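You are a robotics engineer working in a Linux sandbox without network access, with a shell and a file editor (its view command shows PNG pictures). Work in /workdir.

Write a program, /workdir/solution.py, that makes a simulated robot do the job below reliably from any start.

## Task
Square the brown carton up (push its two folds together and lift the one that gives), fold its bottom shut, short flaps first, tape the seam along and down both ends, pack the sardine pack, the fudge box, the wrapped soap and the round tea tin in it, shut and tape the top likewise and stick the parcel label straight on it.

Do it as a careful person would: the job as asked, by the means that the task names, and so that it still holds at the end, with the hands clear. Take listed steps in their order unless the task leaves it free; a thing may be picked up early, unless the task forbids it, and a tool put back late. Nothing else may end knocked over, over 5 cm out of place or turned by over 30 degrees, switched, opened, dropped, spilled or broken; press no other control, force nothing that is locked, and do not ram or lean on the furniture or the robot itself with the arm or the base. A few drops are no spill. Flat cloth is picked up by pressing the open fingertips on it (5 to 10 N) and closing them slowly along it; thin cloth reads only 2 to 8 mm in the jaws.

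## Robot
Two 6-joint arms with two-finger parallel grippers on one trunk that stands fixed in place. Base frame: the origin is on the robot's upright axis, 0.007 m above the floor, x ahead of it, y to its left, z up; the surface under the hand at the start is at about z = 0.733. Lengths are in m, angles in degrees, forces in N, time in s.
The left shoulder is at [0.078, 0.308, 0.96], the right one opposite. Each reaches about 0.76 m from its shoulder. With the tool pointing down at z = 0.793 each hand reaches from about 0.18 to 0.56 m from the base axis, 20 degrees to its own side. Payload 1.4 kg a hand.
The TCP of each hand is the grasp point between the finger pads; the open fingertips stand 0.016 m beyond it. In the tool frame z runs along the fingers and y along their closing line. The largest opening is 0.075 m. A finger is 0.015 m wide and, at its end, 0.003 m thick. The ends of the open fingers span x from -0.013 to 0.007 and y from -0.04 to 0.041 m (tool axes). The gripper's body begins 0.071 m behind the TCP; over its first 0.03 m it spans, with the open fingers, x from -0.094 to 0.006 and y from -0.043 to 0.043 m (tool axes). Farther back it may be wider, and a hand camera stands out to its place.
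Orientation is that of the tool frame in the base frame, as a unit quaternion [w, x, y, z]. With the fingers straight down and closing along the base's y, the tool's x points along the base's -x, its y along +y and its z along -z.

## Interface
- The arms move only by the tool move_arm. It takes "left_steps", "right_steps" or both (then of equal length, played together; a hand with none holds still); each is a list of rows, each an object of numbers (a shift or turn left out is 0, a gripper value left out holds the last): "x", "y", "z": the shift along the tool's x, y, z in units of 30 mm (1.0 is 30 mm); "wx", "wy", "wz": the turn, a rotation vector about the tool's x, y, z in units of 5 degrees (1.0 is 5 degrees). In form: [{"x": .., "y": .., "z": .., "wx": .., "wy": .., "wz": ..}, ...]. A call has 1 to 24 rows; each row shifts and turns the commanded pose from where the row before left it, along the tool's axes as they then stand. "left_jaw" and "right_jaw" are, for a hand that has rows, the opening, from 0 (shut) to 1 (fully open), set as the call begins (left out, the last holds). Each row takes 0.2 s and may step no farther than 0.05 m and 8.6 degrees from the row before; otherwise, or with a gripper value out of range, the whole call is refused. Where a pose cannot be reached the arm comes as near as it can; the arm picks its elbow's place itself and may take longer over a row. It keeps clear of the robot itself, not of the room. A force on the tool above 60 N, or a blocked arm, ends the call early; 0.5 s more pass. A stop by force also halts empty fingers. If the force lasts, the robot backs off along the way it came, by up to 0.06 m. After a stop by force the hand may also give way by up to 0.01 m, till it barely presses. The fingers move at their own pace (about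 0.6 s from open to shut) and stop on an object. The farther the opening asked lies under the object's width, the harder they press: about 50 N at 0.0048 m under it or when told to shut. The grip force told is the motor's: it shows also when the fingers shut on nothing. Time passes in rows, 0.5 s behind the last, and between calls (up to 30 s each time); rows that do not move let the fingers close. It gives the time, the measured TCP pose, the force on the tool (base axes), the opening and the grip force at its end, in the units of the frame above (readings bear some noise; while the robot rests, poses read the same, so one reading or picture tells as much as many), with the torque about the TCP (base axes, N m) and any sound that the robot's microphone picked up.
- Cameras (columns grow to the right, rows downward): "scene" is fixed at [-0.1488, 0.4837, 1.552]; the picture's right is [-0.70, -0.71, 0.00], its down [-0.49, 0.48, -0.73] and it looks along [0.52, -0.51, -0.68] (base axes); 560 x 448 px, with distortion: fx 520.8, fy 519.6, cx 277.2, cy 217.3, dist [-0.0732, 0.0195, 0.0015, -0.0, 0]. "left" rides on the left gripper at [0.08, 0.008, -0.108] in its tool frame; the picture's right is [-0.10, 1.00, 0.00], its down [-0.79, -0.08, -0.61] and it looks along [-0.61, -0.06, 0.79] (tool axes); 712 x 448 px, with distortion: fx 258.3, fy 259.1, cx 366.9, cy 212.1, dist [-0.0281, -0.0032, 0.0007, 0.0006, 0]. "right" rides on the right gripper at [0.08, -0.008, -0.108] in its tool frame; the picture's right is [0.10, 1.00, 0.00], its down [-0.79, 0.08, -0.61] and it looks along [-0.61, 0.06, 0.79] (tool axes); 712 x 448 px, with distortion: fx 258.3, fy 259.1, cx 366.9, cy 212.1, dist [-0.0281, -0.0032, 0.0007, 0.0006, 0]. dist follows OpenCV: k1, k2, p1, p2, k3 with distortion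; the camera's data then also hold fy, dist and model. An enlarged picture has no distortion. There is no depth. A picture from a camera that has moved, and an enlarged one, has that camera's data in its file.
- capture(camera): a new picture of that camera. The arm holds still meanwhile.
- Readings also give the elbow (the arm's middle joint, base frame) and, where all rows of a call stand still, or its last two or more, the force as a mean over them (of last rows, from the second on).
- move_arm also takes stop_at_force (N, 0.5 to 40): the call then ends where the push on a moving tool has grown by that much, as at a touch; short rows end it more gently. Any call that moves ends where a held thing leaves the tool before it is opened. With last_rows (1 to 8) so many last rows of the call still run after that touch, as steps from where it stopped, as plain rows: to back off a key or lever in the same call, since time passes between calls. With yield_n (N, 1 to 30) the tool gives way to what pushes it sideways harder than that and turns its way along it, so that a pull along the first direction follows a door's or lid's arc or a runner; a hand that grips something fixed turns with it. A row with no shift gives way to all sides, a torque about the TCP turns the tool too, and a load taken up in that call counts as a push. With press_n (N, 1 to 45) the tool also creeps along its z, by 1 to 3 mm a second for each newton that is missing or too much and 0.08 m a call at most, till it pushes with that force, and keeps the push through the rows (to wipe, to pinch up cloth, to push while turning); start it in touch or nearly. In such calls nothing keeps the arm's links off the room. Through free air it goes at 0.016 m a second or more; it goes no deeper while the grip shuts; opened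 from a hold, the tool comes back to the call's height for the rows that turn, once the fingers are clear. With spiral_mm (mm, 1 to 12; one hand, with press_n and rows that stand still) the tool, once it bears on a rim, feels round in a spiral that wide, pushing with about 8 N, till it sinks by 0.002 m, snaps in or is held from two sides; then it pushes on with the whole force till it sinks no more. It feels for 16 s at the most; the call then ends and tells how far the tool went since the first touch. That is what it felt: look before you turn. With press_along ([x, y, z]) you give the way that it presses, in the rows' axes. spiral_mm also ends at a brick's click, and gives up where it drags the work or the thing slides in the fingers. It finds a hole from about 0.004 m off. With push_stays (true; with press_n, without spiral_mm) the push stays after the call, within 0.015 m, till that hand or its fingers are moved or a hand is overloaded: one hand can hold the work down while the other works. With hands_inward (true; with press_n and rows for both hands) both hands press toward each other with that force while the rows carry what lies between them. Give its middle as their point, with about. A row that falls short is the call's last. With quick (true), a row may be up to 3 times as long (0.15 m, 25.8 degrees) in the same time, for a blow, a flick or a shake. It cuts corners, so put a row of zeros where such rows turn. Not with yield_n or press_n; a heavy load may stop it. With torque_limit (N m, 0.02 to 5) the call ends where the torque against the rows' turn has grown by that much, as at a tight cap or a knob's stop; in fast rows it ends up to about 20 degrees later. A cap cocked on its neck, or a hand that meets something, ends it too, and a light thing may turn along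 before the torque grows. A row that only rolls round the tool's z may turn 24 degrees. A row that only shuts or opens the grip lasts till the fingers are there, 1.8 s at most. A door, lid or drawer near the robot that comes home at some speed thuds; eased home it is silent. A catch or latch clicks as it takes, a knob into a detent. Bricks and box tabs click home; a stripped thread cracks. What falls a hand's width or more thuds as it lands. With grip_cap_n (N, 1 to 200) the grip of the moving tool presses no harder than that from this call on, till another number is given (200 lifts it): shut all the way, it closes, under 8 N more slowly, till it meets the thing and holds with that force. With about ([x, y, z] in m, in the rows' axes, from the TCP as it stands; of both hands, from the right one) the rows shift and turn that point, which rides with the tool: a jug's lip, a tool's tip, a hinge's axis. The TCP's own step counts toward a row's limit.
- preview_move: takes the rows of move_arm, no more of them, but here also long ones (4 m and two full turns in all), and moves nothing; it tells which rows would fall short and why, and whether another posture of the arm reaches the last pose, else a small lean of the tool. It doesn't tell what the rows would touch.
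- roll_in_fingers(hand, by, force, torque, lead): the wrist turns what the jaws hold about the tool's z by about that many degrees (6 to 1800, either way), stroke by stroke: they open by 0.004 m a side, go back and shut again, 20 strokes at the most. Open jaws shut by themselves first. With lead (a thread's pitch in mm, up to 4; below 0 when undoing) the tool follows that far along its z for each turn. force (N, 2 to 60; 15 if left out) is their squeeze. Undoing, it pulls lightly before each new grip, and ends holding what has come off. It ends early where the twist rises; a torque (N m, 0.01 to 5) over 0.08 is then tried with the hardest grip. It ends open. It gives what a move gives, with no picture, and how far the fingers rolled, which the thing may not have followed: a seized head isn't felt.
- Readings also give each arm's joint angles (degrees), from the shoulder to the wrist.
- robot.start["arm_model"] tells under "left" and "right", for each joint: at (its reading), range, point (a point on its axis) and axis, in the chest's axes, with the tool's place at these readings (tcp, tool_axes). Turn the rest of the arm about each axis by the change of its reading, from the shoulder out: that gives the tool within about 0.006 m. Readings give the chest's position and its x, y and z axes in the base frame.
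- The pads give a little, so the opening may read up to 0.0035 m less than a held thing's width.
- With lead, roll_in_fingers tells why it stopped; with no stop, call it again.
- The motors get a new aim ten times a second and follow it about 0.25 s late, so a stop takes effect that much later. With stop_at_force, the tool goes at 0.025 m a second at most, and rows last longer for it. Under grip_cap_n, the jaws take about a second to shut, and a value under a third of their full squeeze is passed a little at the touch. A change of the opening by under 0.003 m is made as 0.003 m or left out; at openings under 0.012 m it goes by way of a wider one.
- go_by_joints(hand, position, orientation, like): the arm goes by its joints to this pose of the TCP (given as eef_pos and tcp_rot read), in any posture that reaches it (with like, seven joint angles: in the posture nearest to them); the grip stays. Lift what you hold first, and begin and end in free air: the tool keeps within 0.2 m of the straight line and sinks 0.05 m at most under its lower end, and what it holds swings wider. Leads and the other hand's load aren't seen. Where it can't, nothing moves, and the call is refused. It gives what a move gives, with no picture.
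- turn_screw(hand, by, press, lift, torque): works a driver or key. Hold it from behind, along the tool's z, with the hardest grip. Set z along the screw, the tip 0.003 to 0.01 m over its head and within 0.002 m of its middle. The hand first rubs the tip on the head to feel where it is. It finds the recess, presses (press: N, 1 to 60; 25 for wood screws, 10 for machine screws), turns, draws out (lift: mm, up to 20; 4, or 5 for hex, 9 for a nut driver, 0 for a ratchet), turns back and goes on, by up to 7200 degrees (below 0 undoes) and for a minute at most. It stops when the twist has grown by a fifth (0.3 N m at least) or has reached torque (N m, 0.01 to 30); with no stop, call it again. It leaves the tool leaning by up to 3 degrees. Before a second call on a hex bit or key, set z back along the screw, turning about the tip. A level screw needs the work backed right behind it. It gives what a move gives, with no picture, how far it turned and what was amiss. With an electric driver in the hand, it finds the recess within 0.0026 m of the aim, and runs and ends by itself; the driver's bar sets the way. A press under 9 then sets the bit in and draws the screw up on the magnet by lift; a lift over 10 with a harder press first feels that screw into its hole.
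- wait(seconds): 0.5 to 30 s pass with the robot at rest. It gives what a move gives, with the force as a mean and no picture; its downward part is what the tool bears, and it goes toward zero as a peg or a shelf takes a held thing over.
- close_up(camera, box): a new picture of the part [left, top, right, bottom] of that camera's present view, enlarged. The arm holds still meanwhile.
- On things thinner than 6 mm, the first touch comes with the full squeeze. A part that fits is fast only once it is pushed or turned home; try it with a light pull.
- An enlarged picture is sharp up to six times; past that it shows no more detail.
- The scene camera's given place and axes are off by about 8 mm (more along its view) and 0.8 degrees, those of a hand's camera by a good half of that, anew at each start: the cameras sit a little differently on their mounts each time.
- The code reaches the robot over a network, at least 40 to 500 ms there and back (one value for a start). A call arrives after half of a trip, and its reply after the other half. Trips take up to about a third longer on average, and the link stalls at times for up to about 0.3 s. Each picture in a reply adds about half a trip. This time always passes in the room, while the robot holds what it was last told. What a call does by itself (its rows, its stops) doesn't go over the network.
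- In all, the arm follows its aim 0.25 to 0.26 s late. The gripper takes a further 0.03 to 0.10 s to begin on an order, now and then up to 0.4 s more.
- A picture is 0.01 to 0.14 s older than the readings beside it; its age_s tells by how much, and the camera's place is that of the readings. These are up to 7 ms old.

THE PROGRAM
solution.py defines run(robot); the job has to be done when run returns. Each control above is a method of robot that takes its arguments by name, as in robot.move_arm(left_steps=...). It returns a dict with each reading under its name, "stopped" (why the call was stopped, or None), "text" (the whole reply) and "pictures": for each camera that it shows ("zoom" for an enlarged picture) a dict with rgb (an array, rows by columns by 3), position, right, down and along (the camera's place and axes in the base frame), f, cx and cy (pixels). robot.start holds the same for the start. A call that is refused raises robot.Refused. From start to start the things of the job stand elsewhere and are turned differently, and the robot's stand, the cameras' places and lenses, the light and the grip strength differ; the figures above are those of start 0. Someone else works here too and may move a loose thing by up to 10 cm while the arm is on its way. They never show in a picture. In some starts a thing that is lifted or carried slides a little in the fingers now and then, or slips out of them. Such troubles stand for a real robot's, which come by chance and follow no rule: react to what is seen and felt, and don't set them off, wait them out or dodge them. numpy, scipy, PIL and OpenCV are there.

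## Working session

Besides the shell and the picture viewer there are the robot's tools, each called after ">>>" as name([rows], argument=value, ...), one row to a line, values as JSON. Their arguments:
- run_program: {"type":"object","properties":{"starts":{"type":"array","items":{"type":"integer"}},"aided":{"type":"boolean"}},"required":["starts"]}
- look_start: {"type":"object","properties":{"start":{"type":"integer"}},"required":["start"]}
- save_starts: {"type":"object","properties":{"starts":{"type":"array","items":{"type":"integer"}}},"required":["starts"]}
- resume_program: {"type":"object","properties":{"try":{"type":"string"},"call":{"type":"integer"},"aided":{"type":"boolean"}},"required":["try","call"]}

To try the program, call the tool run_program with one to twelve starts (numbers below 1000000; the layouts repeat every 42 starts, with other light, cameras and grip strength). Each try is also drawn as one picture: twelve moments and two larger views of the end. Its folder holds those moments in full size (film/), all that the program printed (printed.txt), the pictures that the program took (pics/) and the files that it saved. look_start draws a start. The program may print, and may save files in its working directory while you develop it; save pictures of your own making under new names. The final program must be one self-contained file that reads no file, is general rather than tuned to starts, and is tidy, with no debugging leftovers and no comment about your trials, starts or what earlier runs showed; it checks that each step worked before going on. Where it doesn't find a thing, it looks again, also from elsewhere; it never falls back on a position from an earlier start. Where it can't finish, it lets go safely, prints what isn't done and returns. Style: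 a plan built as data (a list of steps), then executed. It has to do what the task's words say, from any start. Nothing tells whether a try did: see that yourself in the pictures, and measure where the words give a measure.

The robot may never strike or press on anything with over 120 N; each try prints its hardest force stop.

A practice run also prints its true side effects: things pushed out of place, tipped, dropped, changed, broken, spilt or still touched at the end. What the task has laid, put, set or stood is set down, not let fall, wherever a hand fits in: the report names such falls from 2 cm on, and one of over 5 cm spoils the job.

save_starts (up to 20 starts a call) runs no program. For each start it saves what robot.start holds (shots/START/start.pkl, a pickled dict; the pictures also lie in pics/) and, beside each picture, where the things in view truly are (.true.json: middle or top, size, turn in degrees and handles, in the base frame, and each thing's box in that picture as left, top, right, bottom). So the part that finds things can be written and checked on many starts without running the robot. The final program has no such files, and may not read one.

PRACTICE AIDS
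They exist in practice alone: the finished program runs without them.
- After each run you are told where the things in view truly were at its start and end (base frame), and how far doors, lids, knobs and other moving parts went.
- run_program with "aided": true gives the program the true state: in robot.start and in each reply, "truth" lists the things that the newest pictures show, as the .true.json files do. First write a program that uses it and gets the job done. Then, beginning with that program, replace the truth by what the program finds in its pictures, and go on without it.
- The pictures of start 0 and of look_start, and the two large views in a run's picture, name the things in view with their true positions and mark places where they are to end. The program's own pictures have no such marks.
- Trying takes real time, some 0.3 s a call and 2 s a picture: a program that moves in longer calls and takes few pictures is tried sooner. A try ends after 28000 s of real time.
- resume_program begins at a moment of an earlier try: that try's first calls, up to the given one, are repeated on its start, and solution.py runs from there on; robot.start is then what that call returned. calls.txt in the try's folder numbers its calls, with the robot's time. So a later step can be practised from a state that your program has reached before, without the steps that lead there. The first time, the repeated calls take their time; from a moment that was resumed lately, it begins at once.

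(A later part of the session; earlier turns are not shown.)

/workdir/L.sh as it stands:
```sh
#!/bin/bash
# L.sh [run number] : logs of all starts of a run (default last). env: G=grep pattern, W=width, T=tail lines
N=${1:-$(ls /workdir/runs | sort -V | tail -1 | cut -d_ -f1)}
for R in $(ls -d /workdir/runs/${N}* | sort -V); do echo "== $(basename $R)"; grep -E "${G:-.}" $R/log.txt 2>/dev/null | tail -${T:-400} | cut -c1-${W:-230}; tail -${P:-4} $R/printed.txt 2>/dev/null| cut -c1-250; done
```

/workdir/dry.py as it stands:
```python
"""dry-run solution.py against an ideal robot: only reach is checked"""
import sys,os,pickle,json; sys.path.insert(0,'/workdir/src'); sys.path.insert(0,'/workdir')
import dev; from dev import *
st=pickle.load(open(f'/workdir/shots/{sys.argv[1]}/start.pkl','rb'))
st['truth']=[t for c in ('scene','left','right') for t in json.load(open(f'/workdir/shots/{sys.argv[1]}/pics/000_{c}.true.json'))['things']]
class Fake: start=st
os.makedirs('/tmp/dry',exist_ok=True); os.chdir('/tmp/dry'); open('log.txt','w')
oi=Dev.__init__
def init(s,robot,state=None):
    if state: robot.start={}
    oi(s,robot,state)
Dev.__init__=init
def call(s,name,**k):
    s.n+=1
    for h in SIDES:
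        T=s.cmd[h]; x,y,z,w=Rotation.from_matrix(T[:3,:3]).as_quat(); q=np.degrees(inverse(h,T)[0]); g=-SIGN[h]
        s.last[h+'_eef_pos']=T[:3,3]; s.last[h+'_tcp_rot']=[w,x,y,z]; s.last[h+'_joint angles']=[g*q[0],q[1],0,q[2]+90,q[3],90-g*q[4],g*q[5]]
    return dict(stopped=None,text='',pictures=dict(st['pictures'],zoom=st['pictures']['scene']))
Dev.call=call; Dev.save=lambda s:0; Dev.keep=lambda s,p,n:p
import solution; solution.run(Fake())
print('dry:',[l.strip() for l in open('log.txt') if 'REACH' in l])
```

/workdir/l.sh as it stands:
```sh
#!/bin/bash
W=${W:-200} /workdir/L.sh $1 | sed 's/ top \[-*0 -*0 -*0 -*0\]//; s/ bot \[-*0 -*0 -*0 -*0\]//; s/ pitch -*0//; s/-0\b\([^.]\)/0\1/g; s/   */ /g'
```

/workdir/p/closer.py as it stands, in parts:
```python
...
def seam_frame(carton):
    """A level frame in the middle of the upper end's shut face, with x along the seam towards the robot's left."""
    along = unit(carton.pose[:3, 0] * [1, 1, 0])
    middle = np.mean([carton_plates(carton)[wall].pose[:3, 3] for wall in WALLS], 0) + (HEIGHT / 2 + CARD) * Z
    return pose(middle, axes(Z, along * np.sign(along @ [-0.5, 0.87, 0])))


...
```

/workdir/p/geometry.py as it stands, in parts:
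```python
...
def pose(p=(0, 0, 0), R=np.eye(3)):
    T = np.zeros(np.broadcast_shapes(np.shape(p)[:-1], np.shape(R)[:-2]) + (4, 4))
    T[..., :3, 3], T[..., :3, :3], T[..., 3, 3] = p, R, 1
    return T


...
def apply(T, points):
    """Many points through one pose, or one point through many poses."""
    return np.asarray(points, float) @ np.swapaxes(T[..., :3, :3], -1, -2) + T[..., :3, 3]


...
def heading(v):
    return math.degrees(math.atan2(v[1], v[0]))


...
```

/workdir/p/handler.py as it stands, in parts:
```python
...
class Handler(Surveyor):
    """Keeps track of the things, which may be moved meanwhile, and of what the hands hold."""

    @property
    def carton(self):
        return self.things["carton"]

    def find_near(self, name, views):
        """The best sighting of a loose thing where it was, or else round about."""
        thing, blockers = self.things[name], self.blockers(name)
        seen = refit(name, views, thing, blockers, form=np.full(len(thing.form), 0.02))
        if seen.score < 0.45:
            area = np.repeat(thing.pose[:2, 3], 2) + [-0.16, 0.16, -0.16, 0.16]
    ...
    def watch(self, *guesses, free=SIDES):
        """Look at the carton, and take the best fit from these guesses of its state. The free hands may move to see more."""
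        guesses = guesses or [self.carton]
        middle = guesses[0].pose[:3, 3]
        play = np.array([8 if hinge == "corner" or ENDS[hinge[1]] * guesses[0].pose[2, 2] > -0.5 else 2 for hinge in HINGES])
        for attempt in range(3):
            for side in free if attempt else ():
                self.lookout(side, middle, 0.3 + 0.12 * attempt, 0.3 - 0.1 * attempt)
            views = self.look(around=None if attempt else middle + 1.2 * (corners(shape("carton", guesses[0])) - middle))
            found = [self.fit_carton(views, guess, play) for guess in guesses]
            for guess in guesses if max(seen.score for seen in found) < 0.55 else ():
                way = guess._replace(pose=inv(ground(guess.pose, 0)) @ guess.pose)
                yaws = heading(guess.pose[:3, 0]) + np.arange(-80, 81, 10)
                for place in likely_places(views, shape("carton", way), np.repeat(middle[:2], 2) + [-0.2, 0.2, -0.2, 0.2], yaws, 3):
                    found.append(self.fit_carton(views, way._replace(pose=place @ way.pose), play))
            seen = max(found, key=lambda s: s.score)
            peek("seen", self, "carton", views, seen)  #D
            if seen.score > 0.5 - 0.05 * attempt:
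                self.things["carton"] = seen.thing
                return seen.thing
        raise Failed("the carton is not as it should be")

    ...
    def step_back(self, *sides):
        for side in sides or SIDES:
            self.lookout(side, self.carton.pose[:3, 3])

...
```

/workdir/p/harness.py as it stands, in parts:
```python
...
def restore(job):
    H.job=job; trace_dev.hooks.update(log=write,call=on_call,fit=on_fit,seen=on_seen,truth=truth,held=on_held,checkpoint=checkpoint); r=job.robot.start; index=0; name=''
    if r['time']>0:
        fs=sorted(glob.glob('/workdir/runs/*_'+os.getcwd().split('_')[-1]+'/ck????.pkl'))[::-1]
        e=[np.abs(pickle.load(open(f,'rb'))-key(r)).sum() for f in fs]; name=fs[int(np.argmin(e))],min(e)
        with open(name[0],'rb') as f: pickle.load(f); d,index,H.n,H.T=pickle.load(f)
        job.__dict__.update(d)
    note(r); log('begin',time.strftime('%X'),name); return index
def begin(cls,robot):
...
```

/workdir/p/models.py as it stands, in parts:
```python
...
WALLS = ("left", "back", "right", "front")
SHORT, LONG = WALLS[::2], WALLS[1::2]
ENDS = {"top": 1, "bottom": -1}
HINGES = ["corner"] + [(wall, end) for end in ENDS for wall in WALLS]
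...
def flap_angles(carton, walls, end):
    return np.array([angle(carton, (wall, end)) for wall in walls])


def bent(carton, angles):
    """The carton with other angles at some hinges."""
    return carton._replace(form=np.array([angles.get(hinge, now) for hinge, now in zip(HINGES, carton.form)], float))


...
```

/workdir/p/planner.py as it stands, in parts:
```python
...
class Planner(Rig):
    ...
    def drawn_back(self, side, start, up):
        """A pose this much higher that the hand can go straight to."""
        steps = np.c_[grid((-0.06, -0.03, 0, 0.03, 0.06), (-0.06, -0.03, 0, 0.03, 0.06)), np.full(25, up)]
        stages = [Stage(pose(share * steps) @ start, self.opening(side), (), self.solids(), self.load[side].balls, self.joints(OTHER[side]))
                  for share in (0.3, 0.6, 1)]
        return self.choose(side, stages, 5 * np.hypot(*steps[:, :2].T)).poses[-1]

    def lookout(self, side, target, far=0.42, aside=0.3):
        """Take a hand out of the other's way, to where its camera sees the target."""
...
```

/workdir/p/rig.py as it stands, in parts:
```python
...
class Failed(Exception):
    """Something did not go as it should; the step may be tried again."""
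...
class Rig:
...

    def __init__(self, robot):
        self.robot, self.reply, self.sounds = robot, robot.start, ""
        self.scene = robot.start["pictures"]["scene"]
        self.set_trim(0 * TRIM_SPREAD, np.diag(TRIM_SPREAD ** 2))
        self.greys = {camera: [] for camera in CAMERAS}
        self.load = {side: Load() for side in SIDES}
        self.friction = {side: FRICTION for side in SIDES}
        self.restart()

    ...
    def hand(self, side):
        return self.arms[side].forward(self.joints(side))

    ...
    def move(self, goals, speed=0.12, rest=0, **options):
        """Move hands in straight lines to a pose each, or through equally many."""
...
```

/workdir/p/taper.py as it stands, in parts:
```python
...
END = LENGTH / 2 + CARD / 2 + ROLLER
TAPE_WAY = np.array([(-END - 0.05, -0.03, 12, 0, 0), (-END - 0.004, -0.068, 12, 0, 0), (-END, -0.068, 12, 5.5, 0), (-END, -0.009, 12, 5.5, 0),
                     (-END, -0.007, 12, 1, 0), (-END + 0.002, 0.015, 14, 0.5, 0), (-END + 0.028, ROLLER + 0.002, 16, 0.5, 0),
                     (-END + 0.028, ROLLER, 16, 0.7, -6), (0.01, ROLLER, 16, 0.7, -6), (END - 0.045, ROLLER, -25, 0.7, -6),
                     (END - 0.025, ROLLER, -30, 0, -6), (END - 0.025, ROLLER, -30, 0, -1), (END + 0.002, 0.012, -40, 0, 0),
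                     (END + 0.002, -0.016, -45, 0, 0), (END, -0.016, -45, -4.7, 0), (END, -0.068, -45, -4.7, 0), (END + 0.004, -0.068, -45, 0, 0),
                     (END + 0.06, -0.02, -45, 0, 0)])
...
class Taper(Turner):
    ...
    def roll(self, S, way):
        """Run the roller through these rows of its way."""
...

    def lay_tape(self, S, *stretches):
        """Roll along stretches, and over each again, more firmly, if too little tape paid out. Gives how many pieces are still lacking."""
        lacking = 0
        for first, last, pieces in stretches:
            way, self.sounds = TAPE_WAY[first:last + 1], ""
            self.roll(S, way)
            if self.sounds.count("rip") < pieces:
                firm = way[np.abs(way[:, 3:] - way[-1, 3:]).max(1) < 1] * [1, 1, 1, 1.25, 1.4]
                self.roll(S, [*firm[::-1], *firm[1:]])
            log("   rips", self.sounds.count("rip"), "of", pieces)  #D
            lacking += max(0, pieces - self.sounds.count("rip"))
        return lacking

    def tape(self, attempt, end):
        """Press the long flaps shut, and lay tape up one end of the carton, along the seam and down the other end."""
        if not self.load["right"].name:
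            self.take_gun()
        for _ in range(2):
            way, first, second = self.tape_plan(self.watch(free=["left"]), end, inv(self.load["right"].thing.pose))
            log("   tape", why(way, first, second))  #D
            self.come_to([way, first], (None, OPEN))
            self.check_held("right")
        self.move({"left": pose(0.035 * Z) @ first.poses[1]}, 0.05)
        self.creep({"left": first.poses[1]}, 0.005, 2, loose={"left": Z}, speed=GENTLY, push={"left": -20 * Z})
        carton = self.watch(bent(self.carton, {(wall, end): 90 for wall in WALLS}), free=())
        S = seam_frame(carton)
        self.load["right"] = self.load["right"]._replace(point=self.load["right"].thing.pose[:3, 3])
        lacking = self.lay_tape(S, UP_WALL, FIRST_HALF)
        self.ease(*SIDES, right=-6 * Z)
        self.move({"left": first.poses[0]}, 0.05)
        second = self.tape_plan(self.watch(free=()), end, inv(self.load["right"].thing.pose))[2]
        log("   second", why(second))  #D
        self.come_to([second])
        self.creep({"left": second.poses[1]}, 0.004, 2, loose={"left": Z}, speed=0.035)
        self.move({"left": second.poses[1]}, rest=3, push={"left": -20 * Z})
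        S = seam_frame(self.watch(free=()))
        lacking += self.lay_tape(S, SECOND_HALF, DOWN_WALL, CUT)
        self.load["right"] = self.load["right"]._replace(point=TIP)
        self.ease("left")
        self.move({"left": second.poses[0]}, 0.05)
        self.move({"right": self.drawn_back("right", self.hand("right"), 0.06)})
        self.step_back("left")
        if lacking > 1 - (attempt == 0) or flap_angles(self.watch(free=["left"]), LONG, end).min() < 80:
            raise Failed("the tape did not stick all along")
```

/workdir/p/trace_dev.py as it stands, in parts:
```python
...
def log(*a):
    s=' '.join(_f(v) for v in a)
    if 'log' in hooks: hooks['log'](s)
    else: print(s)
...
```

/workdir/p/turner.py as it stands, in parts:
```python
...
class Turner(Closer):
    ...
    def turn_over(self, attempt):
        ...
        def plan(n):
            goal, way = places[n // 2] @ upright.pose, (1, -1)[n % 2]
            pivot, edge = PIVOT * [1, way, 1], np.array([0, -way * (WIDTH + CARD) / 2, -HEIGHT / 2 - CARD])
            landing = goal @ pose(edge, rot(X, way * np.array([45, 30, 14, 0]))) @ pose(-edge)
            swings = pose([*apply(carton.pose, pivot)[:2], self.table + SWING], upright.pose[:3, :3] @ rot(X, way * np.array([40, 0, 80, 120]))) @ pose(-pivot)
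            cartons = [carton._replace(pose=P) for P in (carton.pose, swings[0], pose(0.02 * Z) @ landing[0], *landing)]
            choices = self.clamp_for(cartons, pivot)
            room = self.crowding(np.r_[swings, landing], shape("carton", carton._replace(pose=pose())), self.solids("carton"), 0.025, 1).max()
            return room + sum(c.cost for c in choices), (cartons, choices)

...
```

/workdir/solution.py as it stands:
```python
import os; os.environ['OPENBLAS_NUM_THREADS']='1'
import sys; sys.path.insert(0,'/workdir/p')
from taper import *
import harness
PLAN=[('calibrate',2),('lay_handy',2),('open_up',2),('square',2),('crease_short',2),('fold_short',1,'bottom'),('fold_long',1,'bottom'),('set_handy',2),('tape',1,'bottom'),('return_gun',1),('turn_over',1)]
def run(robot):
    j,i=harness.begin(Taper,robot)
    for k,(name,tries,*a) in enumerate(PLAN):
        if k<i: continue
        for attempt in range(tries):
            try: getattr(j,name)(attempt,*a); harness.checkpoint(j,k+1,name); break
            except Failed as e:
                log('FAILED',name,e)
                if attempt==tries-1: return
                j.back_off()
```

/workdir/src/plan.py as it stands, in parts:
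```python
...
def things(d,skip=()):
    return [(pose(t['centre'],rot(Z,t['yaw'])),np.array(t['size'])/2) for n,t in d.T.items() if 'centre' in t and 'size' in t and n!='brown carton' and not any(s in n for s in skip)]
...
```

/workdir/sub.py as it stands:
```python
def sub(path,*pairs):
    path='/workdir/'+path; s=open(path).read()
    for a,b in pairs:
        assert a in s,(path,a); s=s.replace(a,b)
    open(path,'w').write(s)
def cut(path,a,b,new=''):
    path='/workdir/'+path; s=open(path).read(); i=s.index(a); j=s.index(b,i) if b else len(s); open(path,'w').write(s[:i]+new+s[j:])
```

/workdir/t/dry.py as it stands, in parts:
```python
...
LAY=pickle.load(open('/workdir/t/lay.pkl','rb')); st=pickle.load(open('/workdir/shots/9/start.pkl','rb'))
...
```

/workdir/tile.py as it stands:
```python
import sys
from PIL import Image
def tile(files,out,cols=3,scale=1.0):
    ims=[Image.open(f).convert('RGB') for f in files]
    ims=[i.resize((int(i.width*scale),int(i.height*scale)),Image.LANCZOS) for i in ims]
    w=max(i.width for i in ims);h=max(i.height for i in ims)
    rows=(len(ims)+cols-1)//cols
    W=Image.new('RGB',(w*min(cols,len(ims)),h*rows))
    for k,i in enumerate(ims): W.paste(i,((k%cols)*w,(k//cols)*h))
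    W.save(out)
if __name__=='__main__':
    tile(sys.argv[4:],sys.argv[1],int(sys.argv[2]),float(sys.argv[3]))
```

View /workdir/v/a.png

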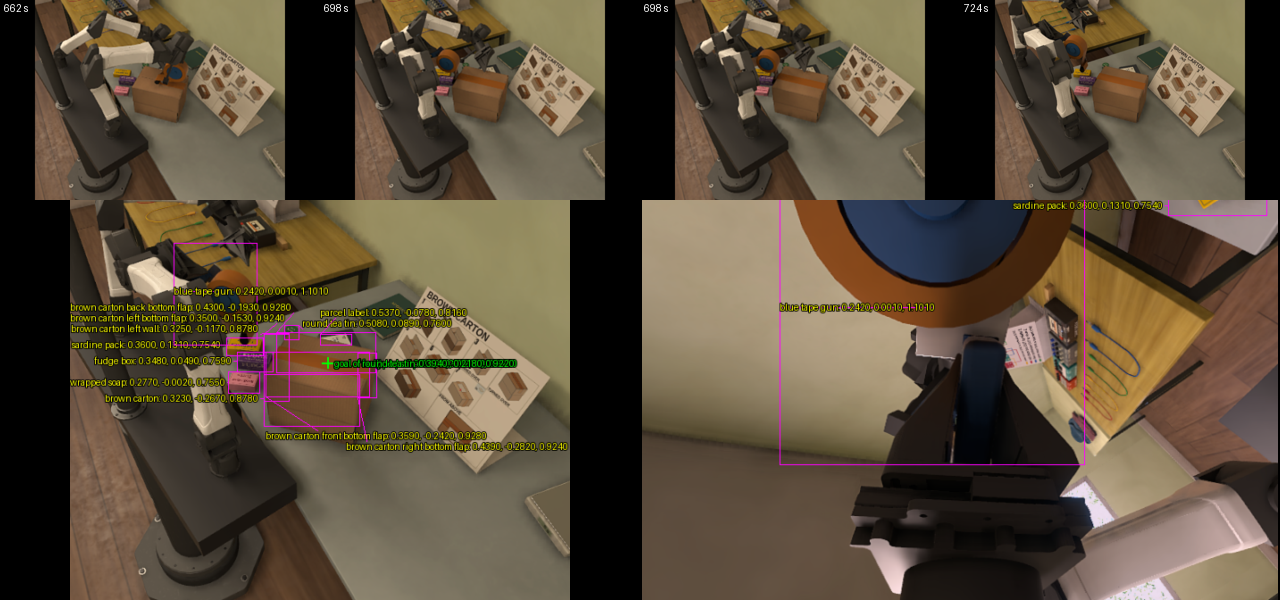

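```bash
cd /workdir && python3 - <<'E'
from sub import *
cut('p/taper.py','    def lay_tape(','    def tape(self','''    def lay_tape(self, S, *stretches):
        """Roll along stretches, and to and fro over each, more firmly, if too little tape paid out. Gives whether it stuck all along."""
        stuck = True
        for first, last, pieces in stretches:
            way, self.sounds = TAPE_WAY[first:last + 1], ""
            self.roll(S, way)
            log("   rips", self.sounds.count("rip"), "of", pieces)  #D
            if self.sounds.count("rip") < pieces:
                firm, self.sounds = way[np.abs(way[:, 3:] - way[-1, 3:]).max(1) < 1] * [1, 1, 1, 1.25, 1.4], ""
                self.roll(S, [*firm[::-1], *firm[1:]])
                log("   again", self.sounds.count("rip"))  #D
                stuck &= self.sounds.count("rip") >= 2 * pieces - 2
        return stuck

''')
sub('p/taper.py',("lacking = self.lay_tape","stuck = self.lay_tape"),("lacking += self.lay_tape","stuck &= self.lay_tape"),
("-45, -4.7, 0), (END, -0.068, -45, -4.7, 0)","-45, -5.7, 0), (END, -0.068, -45, -5.7, 0)"),
('''        if lacking > 1 - (attempt == 0) or flap_angles(self.watch(free=["left"]), LONG, end).min() < 80:
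''','''        if not stuck:
'''),
('''        S = seam_frame(carton)
        self.load["right"]''','''        if flap_angles(carton, LONG, end).min() < 78 and end not in self.shut:
            raise Failed("the long flaps did not go down")
        S, self.things["carton"] = seam_frame(carton), bent(carton, {(wall, end): 90 for wall in WALLS})
        self.shut.add(end)
        self.load["right"]'''))
sub('p/handler.py',('''        play = np.array([8 if hinge == "corner" or ENDS[hinge[1]] * guesses[0].pose[2, 2] > -0.5 else 2 for hinge in HINGES])
''','''        plays = [0.2 if end in self.shut else 8 if up * guesses[0].pose[2, 2] > -0.5 else 2 for end, up in ENDS.items()]
        play = np.r_[1 if self.shut else 8, np.repeat(plays, 4)]
'''),
('''    @property
    def carton(self):''','''    def __init__(self, robot):
        super().__init__(robot)
        self.shut = set()

    @property
    def carton(self):'''))
sub('p/harness.py',("        job.__dict__.update(d)\n","        job.__dict__.update(dict(dict(shut=set(),packed={}),**d))\n"))
E
```

```text
(no output)
```

>>> resume_program(try="071_start3", call=382, aided=true)

```text
start 3: the program ran to its end; ended at 790 s after 182 calls; force stops 0; side effects: gift fudge broken; picture: runs/073_start3/film.png
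truly, at the start (base frame, m): brown carton middle [0.308, -0.283, 0.743], turned -82.0 degrees; sardine pack middle [0.36, 0.131, 0.754], turned 136.0 degrees; brown carton inside top [0.264, -0.289, 0.83], turned -82.0 degrees; fudge box middle [0.373, -0.08, 0.759], turned -121.0 degrees; wrapped soap middle [0.287, -0.016, 0.755], turned 72.0 degrees; round tea tin middle [0.508, 0.089, 0.76], turned -80.0 degrees; parcel label middle [0.537, -0.078, 0.816], turned -112.0 degrees; brown carton left bottom flap middle [0.214, -0.26, 0.75], turned to 0.0 degrees (shut 90.0, open 0.0); brown carton front bottom flap middle [0.215, -0.295, 0.743], turned to 0.0 degrees (shut 90.0, open 0.0); brown carton left wall middle [0.303, -0.248, 0.75], turned to 2.0 degrees (shut 90.0, open 0.0); brown carton back bottom flap middle [0.238, -0.464, 0.753], turned to 0.0 degrees (shut 90.0, open 0.0); brown carton left top flap middle [0.392, -0.236, 0.75], turned to 0.0 degrees (shut 90.0, open 0.0); brown carton back wall middle [0.331, -0.451, 0.753], turned to 178.0 degrees (shut 90.0, open 0.0); brown carton front top flap middle [0.401, -0.27, 0.743], turned to 0.0 degrees (shut 90.0, open 0.0); brown carton right bottom flap middle [0.247, -0.498, 0.746], turned to -0.0 degrees (shut 90.0, open 0.0); brown carton right wall middle [0.336, -0.486, 0.746], turned to 2.0 degrees (shut 90.0, open 0.0)
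truly, at the end (base frame, m): brown carton middle [0.463, -0.176, 0.793], turned -54.0 degrees; sardine pack middle [0.36, 0.131, 0.754], turned 136.0 degrees; fudge box middle [0.348, 0.049, 0.759], turned -44.0 degrees; wrapped soap middle [0.277, -0.002, 0.755], turned 135.0 degrees; round tea tin middle [0.508, 0.089, 0.76], turned -80.0 degrees; parcel label middle [0.537, -0.078, 0.816], turned -112.0 degrees; brown carton back top flap middle [0.322, -0.277, 0.887], turned to 0.3 degrees (shut 90.0, open 0.0); brown carton left top flap middle [0.322, -0.129, 0.883], turned to 1.3 degrees (shut 90.0, open 0.0); brown carton right top flap middle [0.464, -0.326, 0.883], turned to 0.0 degrees (shut 90.0, open 0.0); brown carton back wall middle [0.322, -0.277, 0.793], turned to 90.1 degrees (shut 90.0, open 0.0); brown carton front top flap middle [0.463, -0.177, 0.887], turned to 1.1 degrees (shut 90.0, open 0.0); brown carton left wall middle [0.322, -0.128, 0.793], turned to 89.9 degrees (shut 90.0, open 0.0); brown carton right wall middle [0.464, -0.326, 0.793], turned to 89.9 degrees (shut 90.0, open 0.0); brown carton back bottom flap middle [0.357, -0.252, 0.743], turned to 90.2 degrees (shut 90.0, open 0.0); brown carton right bottom flap middle [0.439, -0.291, 0.747], turned to 89.9 degrees (shut 90.0, open 0.0); label feeder middle [0.561, -0.087, 0.779], turned -112.0 degrees
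truly, parts that move: brown carton left bottom flap turns from 90 (shut) to 0 (open) degrees: 0 at the start, 0 to 90 on the way, 89.9 at the end; brown carton front bottom flap turns from 90 (shut) to 0 (open) degrees: 0 at the start, 0 to 90.3 on the way, 90.2 at the end; brown carton left wall turns from 90 (shut) to 0 (open) degrees: 2 at the start, 2 to 89.9 on the way, 89.9 at the end; brown carton back bottom flap turns from 90 (shut) to 0 (open) degrees: 0 at the start, 0 to 90.3 on the way, 90.2 at the end; brown carton left top flap turns from 90 (shut) to 0 (open) degrees: 0 at the start, 0 to 1.3 on the way, 1.3 at the end; brown carton back wall turns from 90 (shut) to 0 (open) degrees: 178 at the start, 90.1 to 178 on the way, 90.1 at the end; brown carton front top flap turns from 90 (shut) to 0 (open) degrees: 0 at the start, 0 to 1.2 on the way, 1.1 at the end; brown carton right bottom flap turns from 90 (shut) to 0 (open) degrees: -0 at the start, -0 to 90 on the way, 89.9 at the end
```

```bash
cd /workdir && ./l.sh 073_start3 | cut -c1-190 | grep -v " roll \[" | tail -42
```

```text
387 seen tape gun 0.72/0.72 156 [519 -818 28] 9 ERR [-1 -5 0] -0.4 []
391 gripped 22 22 57.6
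395 held tape gun 0.592 143 [-1 0 2] [0 -2 0] (ERR [-2 -3 4] roller [-1 -5 3])
398 seen carton 0.84/0.84 368 [394 -220 135] yaw 124 roll -180 c 90 top [1 1 0 0] bot [87 52 86 50] ERR [0 -3 -1] -0.3 [0 0 0 0 0 -1 -1 -1 0]
398 tape ((r 0) (l 0.2) (l 1.6))
406 held tape gun 0.585 179 [5 -1 1] [0 2 0] (ERR [0 -1 3] roller [2 -2 3])
409 seen carton 0.88/0.88 212 [395 -217 135] yaw 124 roll -180 c 90 top [1 1 0 0] bot [86 52 86 49] ERR [1 0 -1] -0.4 [0 0 0 0 0 -2 -1 -2 -1]
409 tape ((r 0) (l 0.2) (l 1.7))
416 held tape gun 0.596 175 [-1 -1 1] [0 0 0] (ERR [2 0 -1] roller [2 0 -1])
418 strain left:(153 28) 9
419 strain left:(137 24) 1
422 seen carton 0.92/0.92 161 [396 -219 135] yaw 124 roll -180 c 90 top [1 1 0 0] bot [90 88 90 89] ERR [2 -1 -1] -0.5 [1 0 0 0 -1 0 -2 0 -1]
433 rips 2 of 3
447 again 4
464 rips 7 of 7
469 seen carton 0.76/0.76 257 [395 -222 135] yaw 124 roll 180 c 90 top [2 1 0 1] bot [90 90 90 90] ERR [1 -3 -1] -0.5 [0 0 0 0 0 0 0 0 0]
469 second ((l 1.7))
473 strain left:(170 27) 5
476 seen carton 0.81/0.81 189 [394 -220 135] yaw 124 roll -180 c 90 top [2 1 0 1] bot [90 90 90 90] ERR [0 -2 0] -0.3 [0 1 1 0 0 0 0 0 0]
486 rips 5 of 5
502 rips 3 of 3
510 rips 0 of 0
513 call move_arm None (the left forearm leant on something, up to 6 N)
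514 STEP 9 tape | sim 725 wall 217 cpu 5
517 held tape gun 0.488 211 [-2 2 -2] [-2 -1 0] (ERR [5 -4 2] roller [3 -2 -2])
517 put tape gun ((r 2.1)) [304 -790 771]
523 landed [-1 2 -3] [0 0 -4]
528 seen tape gun 0.74/0.74 133 [491 -824 33] 0 ERR [0 -4 5] -0.1 []
528 gun is off by 22 9.15
528 STEP 10 return_gun | sim 743 wall 240 cpu 6
531 seen carton 0.71/0.71 322 [394 -220 136] yaw 124 roll -180 c 90 top [2 1 0 1] bot [90 90 90 90] ERR [-1 -2 0] -0.5 [0 1 1 0 0 0 0 0 0]
531 turn 0.752 ((l 0) (r 0.3)) [390 -225] 122
537 seen carton 0.77/0.77 273 [393 -221 135] yaw 124 roll 180 c 90 top [2 1 0 2] bot [90 90 90 90] ERR [-1 -2 0] -0.3 [0 0 1 0 0 0 0 0 0]
542 ([394 -220 136] (([-5 -2 -1] [6 -10 -1]) ([2 -4 3] [-6 8 1]))) TRUE [393 -218 136] yaw 124 roll 180 c 90 top [1 0 0 1] bot [90 90 90 90]
544 ([382 -228 128] (([0 4 -2] [6 -7 1]) ([0 -3 0] [-6 8 0]))) TRUE [379 -230 120] yaw 127 roll -30 pitch -1 c 90 top [1 0 0 1] bot [90 90 90 90]
546 ([335 -259 119] (([0 3 -2] [6 -8 1]) ([1 -4 0] [-5 8 0]))) TRUE [328 -263 111] yaw 125 roll -28 pitch -1 c 90 top [1 0 0 1] bot [90 90 90 90]
548 ([335 -259 99] (([1 1 1] [6 -8 1]) ([3 -5 -1] [-5 8 0]))) TRUE [327 -262 90] yaw 124 roll -28 pitch -2 c 90 top [1 0 0 1] bot [90 90 90 90]
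551 ([357 -246 90] (([-3 1 -3] [6 -9 0]) ([0 -3 -3] [-5 8 0]))) TRUE [359 -245 85] yaw 124 roll -24 pitch -1 c 90 top [1 0 0 1] bot [90 90 90 90]
553 ([377 -234 72] (([-2 2 -2] [5 -7 1]) ([0 -4 -4] [-5 8 0]))) TRUE [378 -234 68] yaw 124 roll -9 pitch -2 c 90 top [1 0 0 1] bot [90 90 90 90]
556 ([390 -225 53] (([1 6 -10] [6 -9 -1]) ([-2 -2 -6] [-5 9 -1]))) TRUE [392 -227 52] yaw 125 roll 0 c 90 top [1 0 0 1] bot [90 90 90 90]
564 seen carton 0.84/0.84 438 [393 -225 52] yaw 125 roll 0 c 90 top [1 0 0 1] bot [90 90 90 90] ERR [0 1 0] -0.7 [0 0 0 0 -1 0 0 0 0]
564 STEP 11 turn_over | sim 790 wall 288 cpu 9
```

```bash
cd /workdir && python3 - <<'E'
from sub import *
sub('p/taper.py',('''        self.move({"right": self.drawn_back("right", self.hand("right"), 0.06)})
        self.step_back("left")
''','''        self.lookout("left", S[:3, 3], 0.5, 0.45)
'''),("12, 5.5, 0), (-END, -0.009, 12, 5.5, 0)","12, 6.2, 0), (-END, -0.009, 12, 6.2, 0)"),("-45, -5.7, 0), (END, -0.068, -45, -5.7, 0)","-45, -6, 0), (END, -0.068, -45, -6, 0)"))
sub('p/turner.py',("np.array([45, 30, 14, 0])","np.array([38, 26, 13, 0])"),("np.array([40, 0, 80, 120])","np.array([32, -10, 80, 120])"))
E
cd t; python3 - <<'E'
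from dry import *
for n,(table,th) in LAY.items():
    F=th['feeder'].pose; e=apply(F,[-.045,0,0]); print(n,mm(e[:2]),round(heading(F[:3,0])),'dist L/R',[round(float(np.linalg.norm((e-SHOULDER[s])[:2])),2) for s in SIDES], [(k[:4],*mm(th[k].pose[:2,3]).astype(int).tolist(),int(np.abs(th[k].pose[2,:3]).argmax())) for k in GOODS])
E
cd ..; tail -22 runs/044_start9/solution.py | cut -c1-250; ls v | head -40
```

```text
0 [469.  65.] -13 dist L/R [0.47, 0.55] [('sard', 251, 129, 2), ('fudg', 261, -13, 2), ('wrap', 414, 101, 2), ('tea ', 392, 5, 2)]
1 [520.  22.] -22 dist L/R [0.54, 0.56] [('sard', 440, 77, 2), ('fudg', 346, 187, 2), ('wrap', 427, -27, 2), ('tea ', 299, -38, 2)]
2 [504. -81.] -15 dist L/R [0.58, 0.49] [('sard', 385, 76, 2), ('fudg', 291, -24, 2), ('wrap', 435, -55, 2), ('tea ', 533, 146, 2)]
3 [495. -61.] -22 dist L/R [0.57, 0.5] [('sard', 360, 131, 2), ('fudg', 373, -80, 2), ('wrap', 287, -16, 2), ('tea ', 508, 89, 2)]
5 [646. -21.] -17 dist L/R [0.67, 0.65] [('sard', 446, 190, 2), ('fudg', 443, 29, 2), ('wrap', 576, 91, 2), ('tea ', 576, -55, 2)]
6 [512.  25.] -10 dist L/R [0.53, 0.56] [('sard', 362, 154, 2), ('fudg', 269, 27, 2), ('wrap', 384, -47, 2), ('tea ', 589, 156, 2)]
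7 [513. -20.] -14 dist L/R [0.55, 0.53] [('sard', 411, 120, 2), ('fudg', 409, -110, 2), ('wrap', 446, 2, 2), ('tea ', 287, -148, 2)]
8 [431.  44.] -4 dist L/R [0.45, 0.51] [('sard', 415, 174, 2), ('fudg', 313, 10, 2), ('wrap', 296, 199, 2), ('tea ', 466, -63, 2)]
10 [481.  96.] 36 dist L/R [0.47, 0.58] [('sard', 395, 126, 2), ('fudg', 271, 103, 2), ('wrap', 321, 257, 2), ('tea ', 405, 12, 2)]
11 [553. 168.] 6 dist L/R [0.51, 0.68] [('sard', 382, 255, 2), ('fudg', 406, 130, 2), ('wrap', 509, 232, 2), ('tea ', 312, 78, 2)]
16 [608. 103.] 8 dist L/R [0.58, 0.68] [('sard', 457, 212, 2), ('fudg', 393, 86, 2), ('wrap', 565, 269, 2), ('tea ', 524, 28, 2)]
18 [440.  67.] 2 dist L/R [0.45, 0.53] [('sard', 231, 266, 2), ('fudg', 352, 163, 2), ('wrap', 227, -2, 2), ('tea ', 312, 20, 2)]
9 [539. 136.] 34 dist L/R [0.51, 0.65] [('sard', 341, 220, 2), ('fudg', 321, 344, 2), ('wrap', 436, 252, 2), ('tea ', 519, 306, 2)]
import sys; sys.path.insert(0,'/workdir/src')
from tp import *
def run(robot):
    d=Dev(robot,'043_start9/st258.pkl'); L=d.L
    p=d.call('capture',camera='left')['pictures']['left']
    def look(P=apply(L,[-.03,0,0]),s=130):
        u,v=project(p,P)[0]; v=np.clip(v,s*.63,448-s*.63); u=np.clip(u,s,712-s); d.zoombox('left',[u-s,v-s*.63,u+s,v+s*.63])
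    R=L[:3,:3]@rot(Z,-10)@rot(Y,10)@axes(X,y=Z); T=[tip(apply(L,[u,0,0.008]),R) for u in (-.11,-.045)]
    d.move(right=T[0],right_jaw=0.8); jsettle(d,'right',T[0]); servo(d,{'right':blend(T[0],T[1],.6)}); servo(d,{'right':T[1]}); sh(d,'right'); look()
    d.jaw('right',0,4); sh(d,'right'); look()
    for u,h in ((-.05,.02),(-.06,.035),(-.08,.05),(-.11,.06),(-.12,.1)):
        servo(d,{'right':tip(apply(L,[u,0,h]),R)},v=0.04); sh(d,'right'); log(d.T['parcel label'],d.T['label feeder']['centre'])
        if h>.02: look(apply(d.pose('right'),[0,0,.04]),170)
a.png
b.png
main.py
scenes_a.png
scenes_b.png
```

```bash
cd /workdir && ./L.sh 044_start9 | cut -c1-330 | tail -22; ls runs/044_start9/pics/*.png; python3 - <<'E'
import glob,pickle
from PIL import Image
fs=sorted(glob.glob('runs/044_start9/pics/*zoom*.png')) or sorted(glob.glob('runs/044_start9/pics/*.png'))
import subprocess; subprocess.run(['python3','tile.py','v/a.png','3','0.55']+fs[-6:])
E
ls runs/00[2-5]*/pics | head -30
```

```text
== 044_start9
265  r tip [540. 141. 815.] dq [ 0.2  0.5 -0.1 -1.9 -0.3  0.5] felt [-2.1 -1.4  1.6] F [-6.5, -4.9, 5.0] w 0.0605
267  r tip [544. 144. 831.] dq [ 0.1  0.6 -0.8 -4.9 -0.2  0.6] felt [-1.3 -0.9  3.1] F [-6.2, -4.6, 4.2] w 0.0003
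269  r tip [544. 144. 832.] dq [ 0.1  2.8 -3.5 -5.7 -0.2  0.7] felt [10.3  9.6  0.7] F [6.5, 8.3, -4.7] w 0.0003
{'name': 'parcel label', 'centre': [0.581, 0.168, 0.82], 'size': [0.076, 0.114, 0.0], 'yaw': -56.0, 'tilt': 0, 'foot_top_z': [0.815, 0.824], 'n': 269} [0.602, 0.183, 0.778]
270  r tip [522. 123. 810.] dq [-0.1  4.3 -2.1 -2.1 -0.1  0.7] felt [11.6 10.2 -4.2] F [4.2, 5.5, -6.6] w 0.0003
{'name': 'parcel label', 'centre': [0.544, 0.138, 0.82], 'size': [0.076, 0.114, 0.0], 'yaw': -56.0, 'tilt': 59, 'foot_top_z': [0.787, 0.854], 'n': 270} [0.602, 0.183, 0.778]
272  r tip [514. 119. 852.] dq [-0.5  4.3 -2.2  0.8  0.5  0.3] felt [16.  13.2 -6.3] F [5.6, 5.2, -4.9] w 0.0003
{'name': 'parcel label', 'centre': [0.552, 0.141, 0.829], 'size': [0.076, 0.114, 0.0], 'yaw': -56.0, 'tilt': 14, 'foot_top_z': [0.815, 0.843], 'n': 272} [0.602, 0.183, 0.778]
274  r tip [490. 103. 872.] dq [-0.8  4.3 -2.   0.9  1.1 -0.3] felt [16.  12.5 -5.5] F [5.1, 3.8, -5.6] w 0.0003
{'name': 'parcel label', 'centre': [0.525, 0.123, 0.839], 'size': [0.076, 0.114, 0.0], 'yaw': -56.0, 'tilt': 27, 'foot_top_z': [0.815, 0.862], 'n': 274} [0.602, 0.183, 0.778]
276  r tip [481. 100. 931.] dq [-0.8  3.9 -1.7 -2.3  1.  -0.9] felt [13.4 10.3 -1.8] F [4.9, 3.8, -4.9] w 0.0003
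{'name': 'parcel label', 'centre': [0.518, 0.121, 0.9], 'size': [0.076, 0.114, 0.0], 'yaw': -56.0, 'tilt': 25, 'foot_top_z': [0.879, 0.92], 'n': 276} [0.602, 0.183, 0.778]
runs/044_start9/pics/324_zoom.png
runs/044_start9/pics/325_left.png
runs/044_start9/pics/332_zoom.png
runs/044_start9/pics/334_zoom.png
runs/044_start9/pics/337_zoom.png
runs/044_start9/pics/339_zoom.png
runs/044_start9/pics/342_zoom.png
runs/044_start9/pics/344_zoom.png
runs/002_start4/pics:
000_left.json
000_left.png
000_right.json
000_right.png
000_scene.json
000_scene.png
001_zoom.json
001_zoom.png
002_zoom.json
002_zoom.png
003_zoom.json
003_zoom.png
004_zoom.json
004_zoom.png
005_zoom.json
005_zoom.png
006_zoom.json
006_zoom.png
007_zoom.json
007_zoom.png

runs/003_start4/pics:
000_left.json
000_left.png
000_right.json
000_right.png
000_scene.json
000_scene.png
029_right.json
```

View /workdir/v/a.png

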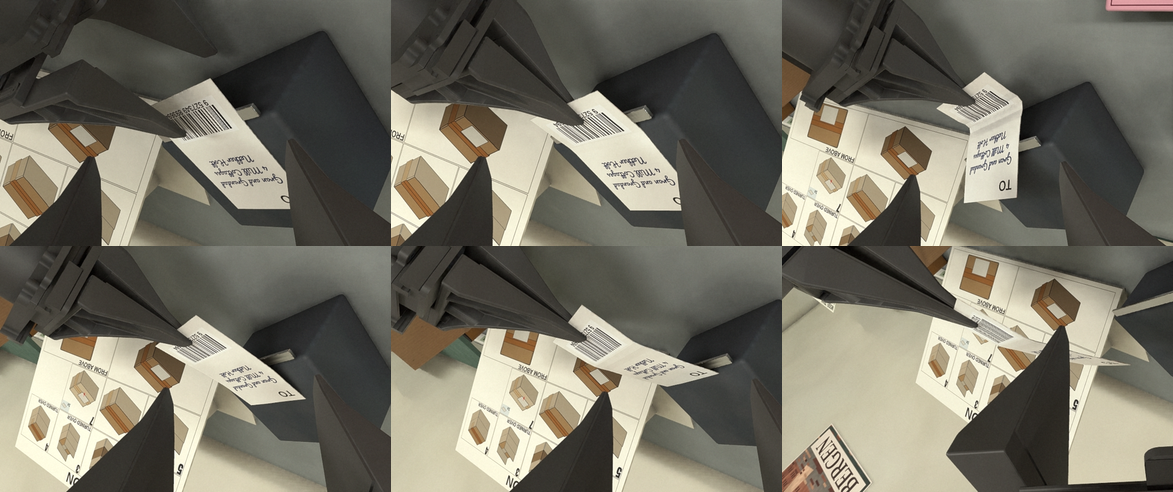

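```bash
cd /workdir && sed -n 1,20p p/survey.py; sed -n 62,134p p/survey.py; sed -n 1,14p p/sight.py; grep -n "^def fit" -A12 p/sight.py
```

```text
from planner import *

# ---------------------------------------------------------------- finding the things

BENCH = (0.12, 0.92, -0.95, 0.6)
SEEN = 0.3


class Surveyor(Planner):
    """Finds the things, and uses the flat carton to true up the arms and the cameras."""

    def __init__(self, robot):
        super().__init__(robot)
        self.home, self.free = {}, None

    def blockers(self, *but):
        return TRUNK[:1] + self.solids(*but)

    def look(self, cameras=CAMERAS, around=None):
        return [self.view(self.shoot(camera, around)) for camera in cameras]
            solution = least_squares(misses, np.r_[self.trim, np.zeros(4)], x_scale=np.r_[TRIM_SPREAD, 0.01, 0.01, 0.01, 1], ftol=1e-3)
            self.set_trim(solution.x[:-4], np.linalg.inv(solution.jac[:, :-4].T @ solution.jac[:, :-4]))
            self.table += solution.x[-2]
            self.things["carton"] = carton = carton._replace(pose=placed(solution.x))
        self.things["leaflet"] = Thing(pose((self.table - first_table) * Z) @ self.things["leaflet"].pose)
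        log("trim", mm(self.trim), "table", mm(self.table), "chi", (solution.fun[len(TRIM_SPREAD):].reshape(-1, 6) ** 2).sum(1).round(), len(shots))  #D
        return ((solution.fun[len(TRIM_SPREAD):].reshape(-1, 6) ** 2).sum(1) < 12).sum() / len(shots)

    def overview(self, attempt):
        """Raise both hands, look over the bench, and give the three shots."""
        target = np.array([0.45, (-0.2, -0.35, -0.05)[attempt % 3], self.table])
        for side in SIDES:
            self.lookout(side, target, 0.55, 0.25 - 0.1 * (attempt % 2))
        shots = [self.shoot(camera) for camera in CAMERAS]
        for shot in shots:
            self.greys[shot.camera].append(View(shot.picture, pose(), None).grey)
        return shots

    def calibrate(self, attempt):
        self.set_trim(0 * TRIM_SPREAD, np.diag(TRIM_SPREAD ** 2))
        self.restart()
        self.things = {}
        shots = self.overview(attempt)
        views = [self.view(shot) for shot in shots]
        seen = search("carton", views, stances("carton", self.table), BENCH, self.blockers(), lift=0.008)
        peek("seen", self, "carton", views, seen)  #D
        level, B = stances("carton", self.table)[0], seen.thing.pose
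        carton = level._replace(pose=pose(B[:3, 3], rot(Z, heading(B[:3, 0])) @ level.pose[:3, :3]))
        around = corners(shape("carton", carton))
        stand = search_leaflet(views, around[:, 2].min(), around.mean(0), self.blockers())
        peek("seen", self, "leaflet", views, stand)  #D
        if min(seen.score, stand.score) < SEEN:
            raise Failed("the flat carton or its leaflet is not in sight")
        self.table, self.things = around[:, 2].min(), {"carton": carton, "leaflet": stand.thing}
        shots.append(self.shoot("scene", around))
        for side in SIDES:
            rest = self.arms[side].forward(self.aim[side])
            left = self.calibration_poses(side, around.mean(0), 8)
            while left:
                q = left.pop(int(np.argmin(np.linalg.norm(left - self.aim[side], axis=1))))
                self.go(side, self.arms[side].forward(q))
                shots.append(self.shoot(side))
                self.greys[side].append(View(shots[-1].picture, pose(), None).grey)
            self.go(side, rest)
        shots += [self.shoot("scene", around), self.shoot("left")]
        if self.solve_trim(shots) < 0.75:
            raise Failed("the pictures of the flat carton disagree")
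        self.aim = {side: self.aim[side] + self.arms[side].offsets for side in SIDES}
        self.survey([self.view(shot) for shot in shots])

    def survey(self, views):
        """Find all the things, and take the part of the table that they span as the room to work in."""
        self.things["leaflet"] = refit("leaflet", views, self.things["leaflet"], self.blockers("leaflet")).thing
        for name in ("feeder", "tape gun", *GOODS):
            seen = search(name, views[:3] + views[4::3], stances(name, self.table), BENCH, self.blockers(name))
            seen = refit(name, views, seen.thing, self.blockers(name), spans=(12, 6, 4))
            peek("seen", self, name, views, seen)  #D
            self.things[name] = seen.thing if seen.score > SEEN else self.hunt(name)
        self.home = dict(self.things)
        feet = corners([solid for solid in self.solids() if solid.colour])
        self.free = cv2.convexHull(feet[feet[:, 2] < self.table + 0.02, :2].astype(np.float32))[:, 0].astype(float)

    def hunt(self, name):
        """Look for a thing all over the bench, from one place after another."""
        for y in (0.1, -0.6, -0.25, 0.35):
            side = SIDES[y < 0]
            self.lookout(side, np.array([0.42, y, self.table]), 0.4, -1)
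            views = self.look((side, "scene"))
            seen = search(name, views, stances(name, self.table), BENCH, self.blockers(name))
            peek("seen", self, name, views, seen)  #D
            if seen.score > SEEN:
                return seen.thing
        raise Failed(f"the {name} is nowhere in sight")
from arms import *

# ---------------------------------------------------------------- seeing

# Hue, its tolerance, and the least and the greatest saturation, in log colour ratios against the picture's grey.
COLOURS = {"card": (54, 27, 0.17, 0.68), "tape": (52, 22, 0.55, 1.5), "yellow": (81, 13, 0.65, 3.0),
           "orange": (61, 15, 0.55, 2.0), "blue": (-136, 22, 0.3, 2.0), "purple": (-57, 17, 0.3, 2.0),
           "pink": (-13, 24, 0.2, 0.9), "green": (138, 20, 0.25, 2.0)}


def prism(sides):
    """Face normals, the ends of the edges and the faces beside them, for a prism round the unit cylinder."""
    ring = rot(Z, np.arange(sides) * 360 / sides)
    tips = ring @ [1, math.tan(math.pi / sides), 0]
158:def fit(views, build, guess, spread, blockers=(), spacing=0.012, spans=(30, 12, 6, 4)):
159-    """Set the values of a model, build(values) -> solids, so that its edges lie on those in the views.
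160-
161-    Gives the values, their spread, the share of the edge points that were found, their number,
162-    the cameras' poses as corrected, for each camera how firmly its picture fixes that pose,
163-    and for each solid by how much its edges that were found outweigh those that were not."""
164-    guess, spread, size = np.array(guess, float), np.array(spread, float), len(guess)
165-    z, chance = np.zeros(size + 6 * len(views)), np.random.default_rng(0)
166-    own = [slice(size + 6 * k, size + 6 * k + 6) for k in range(len(views))]
167-    for span in spans:
168-        values = guess + spread * z[:size]
169-        solids = build(values)
170-        shapes = np.array([[s.pose[:3] * [*s.half, 1] for s in model]
```

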